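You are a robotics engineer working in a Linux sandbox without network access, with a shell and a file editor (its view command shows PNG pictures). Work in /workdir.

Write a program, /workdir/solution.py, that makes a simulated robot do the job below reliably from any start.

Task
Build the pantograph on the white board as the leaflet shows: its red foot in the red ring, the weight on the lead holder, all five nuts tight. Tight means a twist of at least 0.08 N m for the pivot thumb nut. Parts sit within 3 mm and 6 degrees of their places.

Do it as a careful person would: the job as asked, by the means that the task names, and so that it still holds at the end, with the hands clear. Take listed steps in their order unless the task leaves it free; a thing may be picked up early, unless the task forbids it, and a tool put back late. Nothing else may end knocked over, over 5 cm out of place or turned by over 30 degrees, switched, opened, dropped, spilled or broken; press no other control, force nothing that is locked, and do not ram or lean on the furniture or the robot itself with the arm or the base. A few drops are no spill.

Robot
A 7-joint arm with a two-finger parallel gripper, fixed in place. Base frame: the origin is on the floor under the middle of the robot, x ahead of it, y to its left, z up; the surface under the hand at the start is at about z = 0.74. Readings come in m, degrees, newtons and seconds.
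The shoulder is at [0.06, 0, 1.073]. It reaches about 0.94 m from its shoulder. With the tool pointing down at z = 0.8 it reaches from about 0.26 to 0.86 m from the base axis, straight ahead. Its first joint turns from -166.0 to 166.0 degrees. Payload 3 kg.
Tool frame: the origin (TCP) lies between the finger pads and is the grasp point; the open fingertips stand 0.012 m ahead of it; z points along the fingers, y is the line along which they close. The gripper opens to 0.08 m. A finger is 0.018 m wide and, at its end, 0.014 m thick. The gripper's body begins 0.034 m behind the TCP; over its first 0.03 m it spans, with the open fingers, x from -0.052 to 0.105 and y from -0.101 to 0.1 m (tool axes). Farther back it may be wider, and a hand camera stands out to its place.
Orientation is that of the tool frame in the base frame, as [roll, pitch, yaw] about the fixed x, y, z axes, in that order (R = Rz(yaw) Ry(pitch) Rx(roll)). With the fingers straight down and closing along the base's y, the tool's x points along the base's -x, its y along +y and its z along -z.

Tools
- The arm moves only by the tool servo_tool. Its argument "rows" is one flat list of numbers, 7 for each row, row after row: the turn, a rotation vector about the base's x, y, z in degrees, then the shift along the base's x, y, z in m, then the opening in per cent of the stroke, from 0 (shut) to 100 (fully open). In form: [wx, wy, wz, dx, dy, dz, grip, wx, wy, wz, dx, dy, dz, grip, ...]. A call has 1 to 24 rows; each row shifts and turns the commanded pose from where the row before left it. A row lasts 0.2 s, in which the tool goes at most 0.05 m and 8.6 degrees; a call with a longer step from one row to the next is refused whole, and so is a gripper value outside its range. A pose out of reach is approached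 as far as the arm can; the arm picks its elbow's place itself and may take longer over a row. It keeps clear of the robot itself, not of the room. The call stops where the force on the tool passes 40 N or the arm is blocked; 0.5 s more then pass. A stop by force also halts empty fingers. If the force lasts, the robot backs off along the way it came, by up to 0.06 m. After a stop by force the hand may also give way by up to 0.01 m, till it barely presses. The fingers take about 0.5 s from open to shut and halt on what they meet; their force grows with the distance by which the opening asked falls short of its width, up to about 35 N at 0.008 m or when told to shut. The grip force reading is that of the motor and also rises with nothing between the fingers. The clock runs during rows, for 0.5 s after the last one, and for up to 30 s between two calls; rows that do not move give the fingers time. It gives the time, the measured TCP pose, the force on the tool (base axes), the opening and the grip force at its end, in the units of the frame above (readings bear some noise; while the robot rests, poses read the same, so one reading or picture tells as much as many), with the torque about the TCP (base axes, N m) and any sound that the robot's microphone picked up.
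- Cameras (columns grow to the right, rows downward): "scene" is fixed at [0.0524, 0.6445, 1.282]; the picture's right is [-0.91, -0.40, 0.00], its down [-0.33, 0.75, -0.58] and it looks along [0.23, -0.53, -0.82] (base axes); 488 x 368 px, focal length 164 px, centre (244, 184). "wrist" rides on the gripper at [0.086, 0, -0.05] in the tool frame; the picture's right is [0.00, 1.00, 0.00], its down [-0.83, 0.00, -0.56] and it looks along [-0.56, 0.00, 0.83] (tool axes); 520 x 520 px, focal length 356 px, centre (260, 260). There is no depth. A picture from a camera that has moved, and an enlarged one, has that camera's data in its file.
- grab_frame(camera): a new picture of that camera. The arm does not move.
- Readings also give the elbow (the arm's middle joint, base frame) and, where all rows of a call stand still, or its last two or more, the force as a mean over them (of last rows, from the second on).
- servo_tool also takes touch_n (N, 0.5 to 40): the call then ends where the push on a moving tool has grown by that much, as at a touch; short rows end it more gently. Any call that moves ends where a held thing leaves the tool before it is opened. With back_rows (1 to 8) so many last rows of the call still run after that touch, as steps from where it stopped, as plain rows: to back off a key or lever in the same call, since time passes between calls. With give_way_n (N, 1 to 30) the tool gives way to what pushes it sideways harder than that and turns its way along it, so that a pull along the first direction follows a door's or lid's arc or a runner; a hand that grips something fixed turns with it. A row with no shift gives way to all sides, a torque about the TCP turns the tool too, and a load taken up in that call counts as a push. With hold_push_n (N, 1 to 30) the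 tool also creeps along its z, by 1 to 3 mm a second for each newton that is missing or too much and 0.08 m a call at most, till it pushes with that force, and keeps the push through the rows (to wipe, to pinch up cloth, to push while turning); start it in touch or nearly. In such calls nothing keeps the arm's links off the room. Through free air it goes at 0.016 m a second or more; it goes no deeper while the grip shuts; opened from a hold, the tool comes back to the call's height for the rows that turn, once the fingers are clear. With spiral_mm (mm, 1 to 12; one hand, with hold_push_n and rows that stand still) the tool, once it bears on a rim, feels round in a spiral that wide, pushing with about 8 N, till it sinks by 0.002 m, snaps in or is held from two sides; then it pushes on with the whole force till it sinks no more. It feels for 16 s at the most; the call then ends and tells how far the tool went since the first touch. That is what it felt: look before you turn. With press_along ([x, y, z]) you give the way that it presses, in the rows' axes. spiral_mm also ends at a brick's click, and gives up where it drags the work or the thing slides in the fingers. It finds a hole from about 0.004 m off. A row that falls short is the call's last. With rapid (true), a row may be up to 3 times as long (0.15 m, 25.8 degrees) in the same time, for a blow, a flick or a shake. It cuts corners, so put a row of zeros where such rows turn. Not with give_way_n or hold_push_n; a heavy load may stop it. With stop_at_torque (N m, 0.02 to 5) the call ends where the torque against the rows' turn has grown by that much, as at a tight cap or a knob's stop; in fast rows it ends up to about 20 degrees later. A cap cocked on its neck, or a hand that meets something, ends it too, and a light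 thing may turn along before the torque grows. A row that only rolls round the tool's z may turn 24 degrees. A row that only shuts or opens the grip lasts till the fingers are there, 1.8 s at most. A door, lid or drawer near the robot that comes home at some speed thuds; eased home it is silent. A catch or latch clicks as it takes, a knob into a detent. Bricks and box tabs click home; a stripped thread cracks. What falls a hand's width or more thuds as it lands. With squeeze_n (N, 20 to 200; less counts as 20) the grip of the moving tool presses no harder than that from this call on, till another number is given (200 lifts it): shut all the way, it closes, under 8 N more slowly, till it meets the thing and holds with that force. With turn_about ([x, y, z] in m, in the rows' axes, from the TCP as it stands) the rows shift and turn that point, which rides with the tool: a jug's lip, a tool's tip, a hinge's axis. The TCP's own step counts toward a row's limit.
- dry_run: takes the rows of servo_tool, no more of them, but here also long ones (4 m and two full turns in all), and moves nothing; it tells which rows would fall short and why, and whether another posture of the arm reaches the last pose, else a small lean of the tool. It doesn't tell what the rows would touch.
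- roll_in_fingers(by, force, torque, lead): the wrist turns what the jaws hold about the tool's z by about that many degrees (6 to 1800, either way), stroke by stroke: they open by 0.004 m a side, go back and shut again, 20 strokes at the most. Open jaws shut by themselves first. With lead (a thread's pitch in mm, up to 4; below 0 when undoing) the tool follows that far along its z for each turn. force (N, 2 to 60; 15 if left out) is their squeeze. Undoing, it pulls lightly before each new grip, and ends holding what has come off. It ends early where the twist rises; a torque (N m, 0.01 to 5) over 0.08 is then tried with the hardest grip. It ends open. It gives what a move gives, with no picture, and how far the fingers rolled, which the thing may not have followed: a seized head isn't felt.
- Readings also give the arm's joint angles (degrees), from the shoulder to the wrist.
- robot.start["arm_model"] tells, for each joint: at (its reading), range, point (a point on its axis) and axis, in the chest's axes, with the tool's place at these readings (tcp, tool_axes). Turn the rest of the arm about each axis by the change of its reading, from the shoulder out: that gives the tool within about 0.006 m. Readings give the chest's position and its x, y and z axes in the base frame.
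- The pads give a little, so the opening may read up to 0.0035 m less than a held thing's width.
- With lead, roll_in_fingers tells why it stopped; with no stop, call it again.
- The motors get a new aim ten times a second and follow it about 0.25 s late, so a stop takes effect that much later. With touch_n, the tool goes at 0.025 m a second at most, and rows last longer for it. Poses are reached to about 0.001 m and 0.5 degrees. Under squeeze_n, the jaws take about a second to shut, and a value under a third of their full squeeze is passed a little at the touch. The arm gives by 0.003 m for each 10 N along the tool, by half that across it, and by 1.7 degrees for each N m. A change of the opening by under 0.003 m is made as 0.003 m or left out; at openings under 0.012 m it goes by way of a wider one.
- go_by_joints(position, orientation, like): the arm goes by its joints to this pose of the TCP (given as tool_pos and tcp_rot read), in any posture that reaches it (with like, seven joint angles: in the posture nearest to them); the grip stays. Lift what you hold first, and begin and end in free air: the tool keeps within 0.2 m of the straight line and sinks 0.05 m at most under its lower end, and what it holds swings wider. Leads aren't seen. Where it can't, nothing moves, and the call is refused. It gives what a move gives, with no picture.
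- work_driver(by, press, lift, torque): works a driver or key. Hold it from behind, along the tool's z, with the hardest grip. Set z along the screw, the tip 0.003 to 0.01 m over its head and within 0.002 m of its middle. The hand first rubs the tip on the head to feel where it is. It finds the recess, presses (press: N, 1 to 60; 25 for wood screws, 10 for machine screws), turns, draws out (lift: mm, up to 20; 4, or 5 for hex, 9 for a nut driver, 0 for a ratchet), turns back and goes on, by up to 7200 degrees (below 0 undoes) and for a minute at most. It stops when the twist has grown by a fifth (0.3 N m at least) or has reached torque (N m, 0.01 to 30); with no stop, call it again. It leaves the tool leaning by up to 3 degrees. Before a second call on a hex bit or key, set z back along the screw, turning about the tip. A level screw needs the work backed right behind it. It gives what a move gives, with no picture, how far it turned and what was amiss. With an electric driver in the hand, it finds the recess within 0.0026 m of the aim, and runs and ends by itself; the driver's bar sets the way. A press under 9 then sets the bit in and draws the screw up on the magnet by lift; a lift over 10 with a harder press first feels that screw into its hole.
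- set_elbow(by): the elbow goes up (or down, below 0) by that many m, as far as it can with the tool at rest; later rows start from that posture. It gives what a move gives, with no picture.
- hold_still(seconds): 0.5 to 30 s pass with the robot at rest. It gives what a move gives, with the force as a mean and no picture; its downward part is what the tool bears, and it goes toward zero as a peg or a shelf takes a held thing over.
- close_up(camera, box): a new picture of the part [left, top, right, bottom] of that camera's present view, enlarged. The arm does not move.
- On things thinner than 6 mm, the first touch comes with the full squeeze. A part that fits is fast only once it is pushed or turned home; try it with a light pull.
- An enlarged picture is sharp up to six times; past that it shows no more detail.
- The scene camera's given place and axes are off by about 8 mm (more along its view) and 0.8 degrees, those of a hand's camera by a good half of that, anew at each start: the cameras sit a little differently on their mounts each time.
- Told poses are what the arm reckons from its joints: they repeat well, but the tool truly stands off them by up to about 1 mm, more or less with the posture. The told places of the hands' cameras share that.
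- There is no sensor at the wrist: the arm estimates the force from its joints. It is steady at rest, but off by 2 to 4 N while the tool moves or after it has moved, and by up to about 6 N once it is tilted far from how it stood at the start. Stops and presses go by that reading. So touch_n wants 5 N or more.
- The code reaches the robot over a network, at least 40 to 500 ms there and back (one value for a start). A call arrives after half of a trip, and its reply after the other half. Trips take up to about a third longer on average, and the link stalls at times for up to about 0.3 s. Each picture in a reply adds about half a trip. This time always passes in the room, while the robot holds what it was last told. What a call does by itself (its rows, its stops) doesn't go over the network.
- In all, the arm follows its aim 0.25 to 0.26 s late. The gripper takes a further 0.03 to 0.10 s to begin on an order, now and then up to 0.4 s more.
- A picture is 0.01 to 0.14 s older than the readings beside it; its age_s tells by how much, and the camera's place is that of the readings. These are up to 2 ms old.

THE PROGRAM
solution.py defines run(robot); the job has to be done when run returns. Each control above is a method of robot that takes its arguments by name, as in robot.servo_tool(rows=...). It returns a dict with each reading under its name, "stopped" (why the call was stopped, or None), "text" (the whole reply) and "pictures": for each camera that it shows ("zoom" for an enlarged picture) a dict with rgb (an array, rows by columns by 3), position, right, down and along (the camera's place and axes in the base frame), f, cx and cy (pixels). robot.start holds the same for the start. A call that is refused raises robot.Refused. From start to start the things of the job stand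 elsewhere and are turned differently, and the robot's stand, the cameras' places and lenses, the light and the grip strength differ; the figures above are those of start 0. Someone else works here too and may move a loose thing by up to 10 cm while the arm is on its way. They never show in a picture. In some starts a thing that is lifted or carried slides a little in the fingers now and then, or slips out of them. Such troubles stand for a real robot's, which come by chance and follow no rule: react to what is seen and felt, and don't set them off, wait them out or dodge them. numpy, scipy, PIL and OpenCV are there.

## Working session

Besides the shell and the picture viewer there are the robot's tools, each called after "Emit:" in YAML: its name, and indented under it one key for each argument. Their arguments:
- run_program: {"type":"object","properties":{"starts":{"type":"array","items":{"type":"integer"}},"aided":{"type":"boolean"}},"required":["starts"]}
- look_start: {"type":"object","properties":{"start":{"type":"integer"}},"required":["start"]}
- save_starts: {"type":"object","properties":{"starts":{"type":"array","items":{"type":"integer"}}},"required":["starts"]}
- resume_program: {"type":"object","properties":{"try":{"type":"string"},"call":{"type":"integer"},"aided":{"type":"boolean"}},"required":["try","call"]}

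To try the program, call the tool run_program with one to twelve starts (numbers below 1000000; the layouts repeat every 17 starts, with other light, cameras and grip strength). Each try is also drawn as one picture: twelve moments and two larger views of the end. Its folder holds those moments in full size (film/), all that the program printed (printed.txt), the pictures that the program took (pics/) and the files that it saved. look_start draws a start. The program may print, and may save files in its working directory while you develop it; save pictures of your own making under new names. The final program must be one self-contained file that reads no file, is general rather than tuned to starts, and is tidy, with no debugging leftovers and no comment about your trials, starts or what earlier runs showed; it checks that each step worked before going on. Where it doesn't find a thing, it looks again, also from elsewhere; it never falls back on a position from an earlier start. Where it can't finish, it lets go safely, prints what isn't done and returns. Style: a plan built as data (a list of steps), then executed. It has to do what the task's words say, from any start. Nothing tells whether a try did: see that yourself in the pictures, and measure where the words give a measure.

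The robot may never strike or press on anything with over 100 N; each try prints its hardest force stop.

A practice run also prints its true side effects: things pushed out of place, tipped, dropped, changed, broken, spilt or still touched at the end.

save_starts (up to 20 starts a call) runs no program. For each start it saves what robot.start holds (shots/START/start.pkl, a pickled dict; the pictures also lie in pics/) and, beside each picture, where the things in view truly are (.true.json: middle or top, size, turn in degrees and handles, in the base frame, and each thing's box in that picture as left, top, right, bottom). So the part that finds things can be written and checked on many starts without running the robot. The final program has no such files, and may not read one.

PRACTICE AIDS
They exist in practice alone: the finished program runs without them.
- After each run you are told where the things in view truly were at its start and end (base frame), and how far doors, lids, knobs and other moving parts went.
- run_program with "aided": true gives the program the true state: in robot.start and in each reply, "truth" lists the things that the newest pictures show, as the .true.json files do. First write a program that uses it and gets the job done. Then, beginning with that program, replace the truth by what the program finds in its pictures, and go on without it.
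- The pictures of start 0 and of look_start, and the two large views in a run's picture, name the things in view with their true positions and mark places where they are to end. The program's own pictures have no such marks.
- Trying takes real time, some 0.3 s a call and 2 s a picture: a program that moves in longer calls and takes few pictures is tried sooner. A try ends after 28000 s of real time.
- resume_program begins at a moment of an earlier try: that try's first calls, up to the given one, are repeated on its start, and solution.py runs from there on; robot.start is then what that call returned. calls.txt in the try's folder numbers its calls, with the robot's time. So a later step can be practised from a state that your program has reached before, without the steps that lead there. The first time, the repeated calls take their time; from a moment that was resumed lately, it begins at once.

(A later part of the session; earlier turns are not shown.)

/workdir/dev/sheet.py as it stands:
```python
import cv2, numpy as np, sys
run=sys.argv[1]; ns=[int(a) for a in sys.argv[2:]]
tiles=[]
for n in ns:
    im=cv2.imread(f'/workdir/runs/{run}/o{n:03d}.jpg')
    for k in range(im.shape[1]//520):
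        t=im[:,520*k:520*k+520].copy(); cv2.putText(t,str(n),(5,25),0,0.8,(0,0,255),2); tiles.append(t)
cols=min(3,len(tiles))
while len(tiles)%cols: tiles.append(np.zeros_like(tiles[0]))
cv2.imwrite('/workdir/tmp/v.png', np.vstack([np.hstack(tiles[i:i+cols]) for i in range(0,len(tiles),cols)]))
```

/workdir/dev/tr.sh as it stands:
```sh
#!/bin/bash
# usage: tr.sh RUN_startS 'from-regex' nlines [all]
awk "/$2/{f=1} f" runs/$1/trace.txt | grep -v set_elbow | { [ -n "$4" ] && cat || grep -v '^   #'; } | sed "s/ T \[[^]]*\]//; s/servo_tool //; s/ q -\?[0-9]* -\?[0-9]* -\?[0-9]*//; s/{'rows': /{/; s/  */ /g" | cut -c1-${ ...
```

Emit:
run_program:
  starts: [60,61,63,57,66,73,83,84,85,86]
  aided: true

```text
start 60: the program ran to its end; ended at 1576 s after 966 calls; force stops 0; side effects: none; picture: runs/031_start60/film.png
truly, at the start (base frame, m): long pale bar middle [0.227, 0.46, 0.765], turned -130.0 degrees; short pale bar middle [0.173, 0.506, 0.765], turned 45.0 degrees; long dark bar middle [0.616, 0.149, 0.769], turned 45.0 degrees; short dark bar middle [0.619, 0.06, 0.764], turned 45.0 degrees; ring weight middle [0.699, 0.129, 0.755], turned -174.0 degrees; pivot thumb nut middle [0.819, 0.151, 0.755], turned 78.0 degrees; pivot thumb nut middle [0.629, 0.006, 0.755], turned 23.0 degrees; pivot thumb nut middle [0.689, 0.054, 0.755], turned -28.0 degrees; pivot thumb nut middle [0.782, 0.206, 0.755], turned -33.0 degrees; pivot thumb nut middle [0.741, 0.081, 0.755], turned -24.0 degrees; white drawing board middle [0.438, 0.325, 0.764], turned -45.0 degrees; pantograph kit board middle [0.438, 0.325, 0.76], turned -45.0 degrees
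truly, at the end (base frame, m): long pale bar middle [0.396, 0.392, 0.775], turned 4.0 degrees; short pale bar middle [0.446, 0.276, 0.775], turned 4.0 degrees; long dark bar middle [0.506, 0.28, 0.777], turned -95.0 degrees; short dark bar middle [0.391, 0.332, 0.781], turned 85.0 degrees; lead holder middle [0.496, 0.161, 0.799], turned -60.0 degrees; ring weight middle [0.496, 0.161, 0.823], turned 172.0 degrees; pivot thumb nut middle [0.516, 0.401, 0.791], turned -29.0 degrees; pivot thumb nut middle [0.386, 0.272, 0.791], turned -27.0 degrees; pivot thumb nut middle [0.277, 0.382, 0.78], turned -44.0 degrees; pivot thumb nut middle [0.396, 0.392, 0.791], turned -104.0 degrees; pivot thumb nut middle [0.505, 0.281, 0.791], turned -153.0 degrees; white drawing board middle [0.439, 0.325, 0.764], turned -45.0 degrees; pantograph kit board middle [0.439, 0.325, 0.76], turned -45.0 degrees; pantograph leaflet middle [0.681, 0.57, 0.873], turned -37.0 degrees
forced swing XD
short dark bar on the left and red studs: the stud with its washer is not seen in its place
nut tight on the post: the nut is not in the fingers

start 61: the program ran to its end; ended at 1918 s after 1164 calls; force stops 0; side effects: none; picture: runs/031_start61/film.png
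truly, at the start (base frame, m): long pale bar middle [0.368, 0.467, 0.765], turned 45.0 degrees; short pale bar middle [0.248, 0.436, 0.765], turned -118.0 degrees; long dark bar middle [0.722, 0.114, 0.769], turned 45.0 degrees; short dark bar middle [0.725, 0.025, 0.764], turned 45.0 degrees; ring weight middle [0.837, 0.161, 0.755], turned 131.0 degrees; pivot thumb nut middle [0.731, -0.049, 0.755], turned -110.0 degrees; pivot thumb nut middle [0.685, -0.099, 0.751], turned -50.0 degrees; pivot thumb nut middle [0.768, -0.018, 0.755], turned 136.0 degrees; pivot thumb nut middle [0.844, 0.105, 0.755], turned 15.0 degrees; pivot thumb nut middle [0.915, 0.132, 0.755], turned 81.0 degrees; white drawing board middle [0.544, 0.29, 0.764], turned -45.0 degrees; pantograph kit board middle [0.544, 0.29, 0.76], turned -45.0 degrees
truly, at the end (base frame, m): long pale bar middle [0.503, 0.357, 0.775], turned 5.0 degrees; short pale bar middle [0.552, 0.241, 0.775], turned 4.0 degrees; long dark bar middle [0.612, 0.245, 0.777], turned -95.0 degrees; short dark bar middle [0.498, 0.296, 0.781], turned 85.0 degrees; lead holder middle [0.601, 0.127, 0.799], turned -61.0 degrees; ring weight middle [0.602, 0.127, 0.823], turned 161.0 degrees; pivot thumb nut middle [0.492, 0.237, 0.791], turned 125.0 degrees; pivot thumb nut middle [0.612, 0.246, 0.791], turned -100.0 degrees; pivot thumb nut middle [0.383, 0.347, 0.78], turned 55.0 degrees; pivot thumb nut middle [0.503, 0.357, 0.791], turned -110.0 degrees; pivot thumb nut middle [0.623, 0.366, 0.791], turned -74.0 degrees; white drawing board middle [0.546, 0.29, 0.764], turned -45.0 degrees; pantograph kit board middle [0.545, 0.29, 0.76], turned -45.0 degrees; pantograph leaflet middle [0.74, 0.553, 0.873],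 turned -51.0 degrees
forced swing XL
long dark bar on the top and right studs: the stud with its washer is not seen in its place
long dark bar on the top and right studs: the long dark bar did not go onto the stud with its washer

start 63: the program ran to its end; ended at 1566 s after 1141 calls; force stops 0; side effects: none; picture: runs/031_start63/film.png
truly, at the start (base frame, m): long pale bar middle [0.226, 0.608, 0.765], turned 45.0 degrees; short pale bar middle [0.094, 0.563, 0.76], turned 24.0 degrees; nylon washer middle [0.141, 0.714, 0.759], turned -45.0 degrees; nylon washer middle [0.184, 0.757, 0.759], turned -45.0 degrees; long dark bar middle [0.58, 0.255, 0.769], turned 45.0 degrees; short dark bar middle [0.583, 0.166, 0.764], turned 45.0 degrees; ring weight middle [0.747, 0.316, 0.755], turned 126.0 degrees; pivot thumb nut middle [0.763, 0.231, 0.755], turned 59.0 degrees; pivot thumb nut middle [0.476, 0.11, 0.751], turned -46.0 degrees; pivot thumb nut middle [0.637, 0.257, 0.755], turned 146.0 degrees; pivot thumb nut middle [0.536, 0.048, 0.751], turned 141.0 degrees; pivot thumb nut middle [0.699, 0.219, 0.755], turned 125.0 degrees
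truly, at the end (base frame, m): long pale bar middle [0.361, 0.497, 0.775], turned 5.0 degrees; short pale bar middle [0.41, 0.382, 0.775], turned 5.0 degrees; long dark bar middle [0.47, 0.386, 0.777], turned -95.0 degrees; short dark bar middle [0.356, 0.437, 0.781], turned 85.0 degrees; lead holder middle [0.461, 0.268, 0.799], turned -45.0 degrees; ring weight middle [0.462, 0.268, 0.823], turned 144.0 degrees; pivot thumb nut middle [0.361, 0.497, 0.791], turned -13.0 degrees; pivot thumb nut middle [0.351, 0.377, 0.791], turned -161.0 degrees; pivot thumb nut middle [0.48, 0.507, 0.791], turned 32.0 degrees; pivot thumb nut middle [0.47, 0.387, 0.791], turned -136.0 degrees; pivot thumb nut middle [0.241, 0.487, 0.78], turned 46.0 degrees; white drawing board middle [0.403, 0.431, 0.764], turned -45.0 degrees; pantograph kit board middle [0.403, 0.431, 0.76], turned -45.0 degrees; pantograph leaflet middle [0.591, 0.658, 0.873], turned -43.0 degrees
forced swing XS
long dark bar on the top and right studs: the stud with its washer is not seen in its place

start 57: the program ran to its end; ended at 1571 s after 1058 calls; force stops 0; side effects: none; picture: runs/031_start57/film.png
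truly, at the start (base frame, m): long pale bar middle [0.332, 0.502, 0.765], turned 45.0 degrees; short pale bar middle [0.221, 0.666, 0.76], turned 67.0 degrees; long dark bar middle [0.704, 0.163, 0.769], turned -128.0 degrees; short dark bar middle [0.689, 0.06, 0.764], turned 45.0 degrees; ring weight middle [0.837, 0.208, 0.755], turned 80.0 degrees; pivot thumb nut middle [0.775, 0.118, 0.755], turned 81.0 degrees; pivot thumb nut middle [0.688, -0.023, 0.755], turned -107.0 degrees; pivot thumb nut middle [0.756, 0.064, 0.755], turned -33.0 degrees; pivot thumb nut middle [0.886, 0.168, 0.755], turned 59.0 degrees; pivot thumb nut middle [0.571, -0.008, 0.746], turned -28.0 degrees; white drawing board middle [0.509, 0.325, 0.764], turned -45.0 degrees; pantograph kit board middle [0.509, 0.325, 0.76], turned -45.0 degrees
truly, at the end (base frame, m): long pale bar middle [0.467, 0.391, 0.775], turned 4.0 degrees; short pale bar middle [0.516, 0.276, 0.775], turned 5.0 degrees; long dark bar middle [0.575, 0.28, 0.777], turned -95.0 degrees; short dark bar middle [0.462, 0.331, 0.781], turned 85.0 degrees; lead holder middle [0.565, 0.162, 0.799], turned -45.0 degrees; ring weight middle [0.566, 0.162, 0.823], turned 66.0 degrees; pivot thumb nut middle [0.467, 0.391, 0.791], turned -14.0 degrees; pivot thumb nut middle [0.456, 0.272, 0.791], turned 145.0 degrees; pivot thumb nut middle [0.347, 0.381, 0.78], turned -84.0 degrees; pivot thumb nut middle [0.586, 0.4, 0.791], turned -117.0 degrees; pivot thumb nut middle [0.576, 0.281, 0.791], turned -86.0 degrees; white drawing board middle [0.509, 0.325, 0.764], turned -45.0 degrees; pantograph kit board middle [0.509, 0.325, 0.76], turned -45.0 degrees; pantograph leaflet middle [0.748, 0.529, 0.873], turned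 -43.0 degrees
long pale bar on the post: the long pale bar is not in the fingers
washer on the top stud: the washer is not in the fingers
forced askew nut
nut tight on the top stud: the nut is not in the fingers
nut tight on the top stud: the nut is not in the fingers
forced askew nut

start 66: the program ran to its end; ended at 1589 s after 942 calls; force stops 0; side effects: none; picture: runs/031_start66/film.png
truly, at the start (base frame, m): long pale bar middle [0.351, 0.519, 0.765], turned 46.0 degrees; short pale bar middle [0.084, 0.52, 0.756], turned 51.0 degrees; nylon washer middle [0.127, 0.488, 0.759], turned -45.0 degrees; nylon washer middle [0.17, 0.53, 0.759], turned -45.0 degrees; nylon washer middle [0.212, 0.573, 0.759], turned -45.0 degrees; nylon washer middle [0.255, 0.615, 0.759], turned -45.0 degrees; long dark bar middle [0.651, 0.114, 0.769], turned 45.0 degrees; short dark bar middle [0.654, 0.025, 0.764], turned 45.0 degrees; lead holder middle [0.329, 0.59, 0.789], turned -45.0 degrees; ring weight middle [0.728, 0.101, 0.755], turned -93.0 degrees; pivot thumb nut middle [0.583, -0.068, 0.748], turned -49.0 degrees; pivot thumb nut middle [0.703, -0.014, 0.755], turned -83.0 degrees; pivot thumb nut middle [0.749, 0.05, 0.755], turned -150.0 degrees; pivot thumb nut middle [0.815, 0.164, 0.755], turned 147.0 degrees; pivot thumb nut middle [0.831, 0.103, 0.755], turned -45.0 degrees; white drawing board middle [0.474, 0.29, 0.764], turned -45.0 degrees
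truly, at the end (base frame, m): long pale bar middle [0.432, 0.357, 0.775], turned 5.0 degrees; short pale bar middle [0.482, 0.242, 0.775], turned 5.0 degrees; long dark bar middle [0.541, 0.246, 0.777], turned -95.0 degrees; short dark bar middle [0.427, 0.297, 0.781], turned 85.0 degrees; lead holder middle [0.532, 0.128, 0.799], turned -60.0 degrees; ring weight middle [0.533, 0.129, 0.823], turned -108.0 degrees; pivot thumb nut middle [0.422, 0.237, 0.791], turned -160.0 degrees; pivot thumb nut middle [0.312, 0.347, 0.78], turned 165.0 degrees; pivot thumb nut middle [0.541, 0.247, 0.791], turned 71.0 degrees; pivot thumb nut middle [0.432, 0.357, 0.791], turned 71.0 degrees; pivot thumb nut middle [0.551, 0.367, 0.791], turned -140.0 degrees; white drawing board middle [0.475, 0.29, 0.764], turned -45.0 degrees; pantograph kit board middle [0.474, 0.29, 0.76], turned -45.0 degrees; pantograph leaflet middle [0.707, 0.477, 0.873], turned -46.0 degrees
forced askew nut
forced askew nut

start 73: the program ran to its end; ended at 1205 s after 842 calls; force stops 0; side effects: none; picture: runs/031_start73/film.png
truly, at the start (base frame, m): long pale bar middle [0.226, 0.608, 0.765], turned 45.0 degrees; short pale bar middle [0.138, 0.612, 0.765], turned 45.0 degrees; nylon washer middle [0.056, 0.629, 0.759], turned -45.0 degrees; nylon washer middle [0.099, 0.672, 0.759], turned -45.0 degrees; nylon washer middle [0.141, 0.714, 0.759], turned -45.0 degrees; nylon washer middle [0.184, 0.757, 0.759], turned -45.0 degrees; long dark bar middle [0.58, 0.255, 0.769], turned 45.0 degrees; short dark bar middle [0.583, 0.166, 0.764], turned 45.0 degrees; lead holder middle [0.258, 0.732, 0.789], turned -45.0 degrees; ring weight middle [0.769,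 0.255, 0.755], turned -159.0 degrees; pivot thumb nut middle [0.532, 0.05, 0.746], turned -136.0 degrees; pivot thumb nut middle [0.713, 0.218, 0.755], turned -127.0 degrees; white drawing board middle [0.403, 0.431, 0.764], turned -45.0 degrees; pantograph kit board middle [0.403, 0.431, 0.76], turned -45.0 degrees
truly, at the end (base frame, m): long pale bar middle [0.361, 0.497, 0.775], turned 5.0 degrees; short pale bar middle [0.41, 0.383, 0.775], turned 5.0 degrees; long dark bar middle [0.47, 0.387, 0.777], turned -95.0 degrees; short dark bar middle [0.356, 0.437, 0.781], turned 85.0 degrees; lead holder middle [0.459, 0.269, 0.799], turned -30.0 degrees; ring weight middle [0.459, 0.27, 0.823], turned -113.0 degrees; pivot thumb nut middle [0.361, 0.497, 0.791], turned 143.0 degrees; pivot thumb nut middle [0.47, 0.388, 0.791], turned 58.0 degrees; pivot thumb nut middle [0.351, 0.377, 0.791], turned -164.0 degrees; pivot thumb nut middle [0.241, 0.487, 0.78], turned 137.0 degrees; pivot thumb nut middle [0.48, 0.507, 0.791], turned 1.0 degrees; white drawing board middle [0.404, 0.431, 0.764], turned -45.0 degrees; pantograph kit board middle [0.403, 0.431, 0.76], turned -45.0 degrees; pantograph leaflet middle [0.552, 0.724, 0.873], turned -47.0 degrees

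start 83: the program ran to its end; ended at 1451 s after 422 calls; force stops 0; side effects: none; picture: runs/031_start83/film.png
truly, at the start (base frame, m): long pale bar middle [0.351, 0.519, 0.765], turned 46.0 degrees; short pale bar middle [0.084, 0.52, 0.756], turned 51.0 degrees; nylon washer middle [0.127, 0.488, 0.759], turned -45.0 degrees; nylon washer middle [0.17, 0.53, 0.759], turned -45.0 degrees; nylon washer middle [0.212, 0.573, 0.759], turned -45.0 degrees; nylon washer middle [0.254, 0.615, 0.759], turned -45.0 degrees; long dark bar middle [0.651, 0.114, 0.769], turned 45.0 degrees; short dark bar middle [0.654, 0.025, 0.764], turned 45.0 degrees; ring weight middle [0.728, 0.101, 0.755], turned -93.0 degrees; pivot thumb nut middle [0.703, -0.014, 0.755], turned -83.0 degrees; pivot thumb nut middle [0.815, 0.164, 0.755], turned 147.0 degrees; pivot thumb nut middle [0.831, 0.103, 0.755], turned -45.0 degrees; white drawing board middle [0.474, 0.29, 0.764], turned -45.0 degrees; pantograph kit board middle [0.474, 0.29, 0.76], turned -45.0 degrees
truly, at the end (base frame, m): long pale bar middle [0.431, 0.357, 0.775], turned 5.0 degrees; short pale bar middle [0.076, 0.599, 0.756], turned 48.0 degrees; nylon washer middle [0.127, 0.488, 0.759], turned -45.0 degrees; nylon washer middle [0.17, 0.53, 0.759], turned -45.0 degrees; nylon washer middle [0.212, 0.573, 0.759], turned -45.0 degrees; nylon washer middle [0.254, 0.615, 0.759], turned -45.0 degrees; long dark bar middle [0.651, 0.114, 0.769], turned 45.0 degrees; short dark bar middle [0.654, 0.025, 0.764], turned 45.0 degrees; ring weight middle [0.728, 0.101, 0.755], turned -93.0 degrees
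short pale bar with its red foot in the ring: the short pale bar is no longer where it was
short pale bar with its red foot in the ring: the hand has no room to take the short pale bar
short pale bar with its red foot in the ring: the hand has no room to take the short pale bar
short pale bar with its red foot in the ring: the hand has no room to take the short pale bar
short pale bar with its red foot in the ring: the hand has no room to take the short pale bar
short pale bar with its red foot in the ring: the hand has no room to take the short pale bar
short pale bar with its red foot in the ring: the hand has no room to take the short pale bar
short pale bar with its red foot in the ring: the hand has no room to take the short pale bar
short pale bar with its red foot in the ring: the hand has no room to take the short pale bar
short pale bar with its red foot in the ring: the hand has no room to take the short pale bar
Giving up: 10 attempts failed
Not done: short pale bar with its red foot in the ring

start 84: the program ran to its end; ended at 631 s after 204 calls; force stops 0; side effects: none; picture: runs/031_start84/film.png
truly, at the start (base frame, m): long pale bar middle [0.297, 0.467, 0.765], turned 45.0 degrees; short pale bar middle [0.066, 0.477, 0.76], turned -30.0 degrees; long dark bar middle [0.651, 0.114, 0.769], turned 45.0 degrees; short dark bar middle [0.654, 0.025, 0.764], turned 45.0 degrees; ring weight middle [0.819, 0.168, 0.755], turned -61.0 degrees; pivot thumb nut middle [0.532, -0.016, 0.751], turned 130.0 degrees; pivot thumb nut middle [0.704, -0.025, 0.755], turned -45.0 degrees; pivot thumb nut middle [0.728, 0.042, 0.755], turned -17.0 degrees; pivot thumb nut middle [0.733, 0.111, 0.755], turned -63.0 degrees; pivot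 thumb nut middle [0.861, 0.115, 0.755], turned 124.0 degrees; white drawing board middle [0.474, 0.29, 0.764], turned -45.0 degrees; pantograph kit board middle [0.474, 0.29, 0.76], turned -45.0 degrees
truly, at the end (base frame, m): long pale bar middle [0.297, 0.467, 0.765], turned 45.0 degrees; short pale bar middle [0.066, 0.477, 0.76], turned -30.0 degrees; nylon washer middle [0.212, 0.573, 0.759], turned -45.0 degrees; nylon washer middle [0.255, 0.615, 0.759], turned -45.0 degrees; long dark bar middle [0.651, 0.114, 0.769], turned 45.0 degrees; short dark bar middle [0.654, 0.025, 0.764], turned 45.0 degrees; lead holder middle [0.329, 0.59, 0.789], turned -45.0 degrees; pivot thumb nut middle [0.532, -0.016, 0.751], turned 130.0 degrees; pivot thumb nut middle [0.704, -0.025, 0.755], turned -45.0 degrees; white drawing board middle [0.474, 0.29, 0.764], turned -45.0 degrees; pantograph kit board middle [0.474, 0.29, 0.76], turned -45.0 degrees; pantograph leaflet middle [0.687, 0.505, 0.873], turned -43.0 degrees
long pale bar on the post: the long pale bar is no longer where it was
long pale bar on the post: the long pale bar is no longer where it was
long pale bar on the post: the long pale bar is no longer where it was
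long pale bar on the post: the long pale bar is no longer where it was
long pale bar on the post: the long pale bar is no longer where it was
long pale bar on the post: the long pale bar is no longer where it was
long pale bar on the post: the long pale bar is no longer where it was
long pale bar on the post: the long pale bar is no longer where it was
long pale bar on the post: the long pale bar is no longer where it was
long pale bar on the post: the long pale bar is no longer where it was
Giving up: 10 attempts failed
Not done: long pale bar on the post

start 85: the program ran to its end; ended at 1536 s after 916 calls; force stops 0; side effects: none; picture: runs/031_start85/film.png
truly, at the start (base frame, m): long pale bar middle [0.262, 0.573, 0.765], turned 45.0 degrees; short pale bar middle [0.124, 0.561, 0.765], turned -143.0 degrees; long dark bar middle [0.616, 0.22, 0.769], turned 45.0 degrees; short dark bar middle [0.619, 0.131, 0.764], turned 45.0 degrees; ring weight middle [0.729, 0.212, 0.755], turned 82.0 degrees; pivot thumb nut middle [0.655, 0.107, 0.755], turned 156.0 degrees; pivot thumb nut middle [0.608, 0.002, 0.755], turned -132.0 degrees; pivot thumb nut middle [0.705, 0.154, 0.755], turned 151.0 degrees; pivot thumb nut middle [0.772, 0.187, 0.755], turned -150.0 degrees; pivot thumb nut middle [0.722, 0.27, 0.755], turned 49.0 degrees; white drawing board middle [0.438, 0.396, 0.764], turned -45.0 degrees; pantograph kit board middle [0.438, 0.396, 0.76], turned -45.0 degrees
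truly, at the end (base frame, m): long pale bar middle [0.396, 0.462, 0.775], turned 5.0 degrees; short pale bar middle [0.445, 0.348, 0.775], turned 5.0 degrees; long dark bar middle [0.504, 0.352, 0.777], turned -95.0 degrees; short dark bar middle [0.39, 0.403, 0.781], turned 85.0 degrees; lead holder middle [0.493, 0.233, 0.799], turned -47.0 degrees; ring weight middle [0.493, 0.233, 0.823], turned 68.0 degrees; pivot thumb nut middle [0.515, 0.472, 0.791], turned 60.0 degrees; pivot thumb nut middle [0.385, 0.343, 0.791], turned 89.0 degrees; pivot thumb nut middle [0.276, 0.452, 0.78], turned 100.0 degrees; pivot thumb nut middle [0.396, 0.462, 0.791], turned 171.0 degrees; pivot thumb nut middle [0.504, 0.353, 0.791], turned -46.0 degrees; white drawing board middle [0.438, 0.396, 0.764], turned -45.0 degrees; pantograph kit board middle [0.438, 0.396, 0.76], turned -45.0 degrees; pantograph leaflet middle [0.628, 0.609, 0.873], turned -45.0 degrees
nut tight on the post: the nut is not in the fingers

start 86: the program ran to its end; ended at 1510 s after 914 calls; force stops 0; side effects: none; picture: runs/031_start86/film.png
truly, at the start (base frame, m): long pale bar middle [0.726, 0.156, 0.765], turned 0.0 degrees; short pale bar middle [0.58, 0.235, 0.765], turned 0.0 degrees; long dark bar middle [0.641, -0.33, 0.769], turned 0.0 degrees; short dark bar middle [0.58, -0.395, 0.764], turned 0.0 degrees; lead holder middle [0.75, 0.235, 0.789], turned -90.0 degrees; ring weight middle [0.778, -0.453, 0.755], turned -176.0 degrees; pivot thumb nut middle [0.557, -0.446, 0.755], turned -117.0 degrees; pivot thumb nut middle [0.479, -0.456, 0.755], turned 158.0 degrees; pivot thumb nut middle [0.608, -0.463, 0.755], turned 26.0 degrees; pivot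 thumb nut middle [0.763, -0.397, 0.755], turned 66.0 degrees; pivot thumb nut middle [0.683, -0.395, 0.755], turned 20.0 degrees; white drawing board middle [0.64, -0.08, 0.764], turned -90.0 degrees; pantograph kit board middle [0.64, -0.08, 0.76], turned -90.0 degrees; pantograph leaflet middle [0.948, -0.093, 0.873], turned -90.0 degrees
truly, at the end (base frame, m): long pale bar middle [0.656, -0.003, 0.775], turned -40.0 degrees; short pale bar middle [0.609, -0.12, 0.775], turned -41.0 degrees; long dark bar middle [0.655, -0.159, 0.777], turned -140.0 degrees; short dark bar middle [0.61, -0.042, 0.781], turned 40.0 degrees; lead holder middle [0.564, -0.237, 0.799], turned -105.0 degrees; ring weight middle [0.564, -0.237, 0.823], turned -123.0 degrees; pivot thumb nut middle [0.656, -0.003, 0.791], turned -168.0 degrees; pivot thumb nut middle [0.655, -0.159, 0.791], turned 124.0 degrees; pivot thumb nut middle [0.747, -0.081, 0.791], turned -108.0 degrees; pivot thumb nut middle [0.564, -0.081, 0.791], turned -58.0 degrees; pivot thumb nut middle [0.564, 0.074, 0.78], turned -93.0 degrees; white drawing board middle [0.639, -0.081, 0.764], turned -90.0 degrees; pantograph kit board middle [0.64, -0.08, 0.76], turned -90.0 degrees; pantograph leaflet middle [0.948, -0.093, 0.873], turned -90.0 degrees
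long dark bar on the top and right studs: the long dark bar is not seated
nut tight on the top stud: the nut is not in the fingers
weight on the lead holder: the weight is not in the fingers
```

```bash
cd /workdir; W=170 dev/tr.sh 031_start84 '^STEP' 16;  W=170 dev/tr.sh 031_start83 '^STEP short pale' 14; python3 dev/sheet.py 031_start84 001 002 004; cp tmp/v.png tmp/v1.png; python3 dev/sheet.py 031_start83 008 009 010 011
```

```text
STEP long pale bar on the post
001 inspect long pale bar fit 0.77 at [-258.1 -131.9 0.5] yaw 89.81 tilt 0.2 ERR [ 11. -16.5 2. ] yaw 0.63 tilt 0
002 before grasp long pale bar fit 0.25 at [-254.3 -132.3 0.5] yaw 89.92 tilt 0.2 d [-0.37 -3.59 -0.02] [0.01 0.01 0.12] ERR [ 14.6 -16.9 2. ] yaw 0.75 tilt 0
TROUBLE the long pale bar is no longer where it was
STEP long pale bar on the post
003 inspect long pale bar fit 0.51 at [-252.7 -110.6 14.3] yaw 89.88 tilt 0.5 ERR [16.3 4.8 15.3] yaw 0.70 tilt 0
004 before grasp long pale bar fit 0.15 at [-252. -111.6 14.3] yaw 89.65 tilt 0.5 d [-0.97 -1.2 -0.03] [-0. 0. -0.23] ERR [17.5 3.8 15.3] yaw 0.48 tilt 0
TROUBLE the long pale bar is no longer where it was
STEP long pale bar on the post
005 inspect long pale bar fit 0.50 at [-252.2 -102.3 14.9] yaw 89.82 tilt 0.5 ERR [16.9 13.2 15.8] yaw 0.65 tilt 0
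006 before grasp long pale bar fit 0.10 at [-250.5 -100.1 14.9] yaw 89.97 tilt 0.5 d [ 2.13 -1.45 0.05] [ 0. -0.02 0.15] ERR [18.4 15.3 15.9] yaw 0.80 tilt 0
TROUBLE the long pale bar is no longer where it was
STEP long pale bar on the post
007 inspect long pale bar fit 0.50 at [-252.3 -102.5 13.1] yaw 89.87 tilt 0.4 ERR [16.8 12.8 15. ] yaw 0.69 tilt 0
008 before grasp long pale bar fit 0.14 at [-249. -101.4 13.1] yaw 89.77 tilt 0.4 d [ 1.12 -3.51 0. ] [ 0. 0.01 -0.1 ] ERR [20.3 14. 15. ] yaw 0.60 tilt 0
TROUBLE the long pale bar is no longer where it was
STEP short pale bar with its red foot in the ring
008 inspect short pale bar fit 0.62 at [-432.2 -172.5 -9.8] yaw 96.15 tilt 1.1 ERR [-0.7 0.5 1.6] yaw 0.15 tilt 2
009 before grasp short pale bar fit 0.23 at [-434.6 -173. -9.9] yaw 95.74 tilt 1.2 d [-0.22 2. 0.01] [-0. -0.01 -0.41] ERR [ 58.8 -50.2 1.6] yaw 2.74 tilt 0
TROUBLE the short pale bar is no longer where it was
STEP short pale bar with its red foot in the ring
010 inspect short pale bar fit 0.10 at [-445.5 -59.1 25.1] yaw -84.16 tilt 46.7 ERR [ 54.7 -55.9 36.3] yaw 2.84 tilt 0
stock [('long dark bar', np.float64(0.7), 250, 1), ('short dark bar', np.float64(0.8), 316, -60), ('nut', 1.8, 364, 26), ('nut', 1.8, 330, 152), ('nut', 1.8, 385, 120), (
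011 inspect short pale bar fit 0.62 at [-496.8 -122.5 -10.8] yaw 93.21 tilt 0.5 ERR [-0.6 0.5 0.9] yaw 0.21 tilt 0
TROUBLE the hand has no room to take the short pale bar
STEP short pale bar with its red foot in the ring
012 inspect short pale bar fit 0.58 at [-496.4 -122.6 -10.7] yaw 93.41 tilt 0.6 ERR [-0.3 0.4 1.1] yaw 0.41 tilt 0
TROUBLE the hand has no room to take the short pale bar
STEP short pale bar with its red foot in the ring
registered [ 0.02 0.31 -0. ]
```

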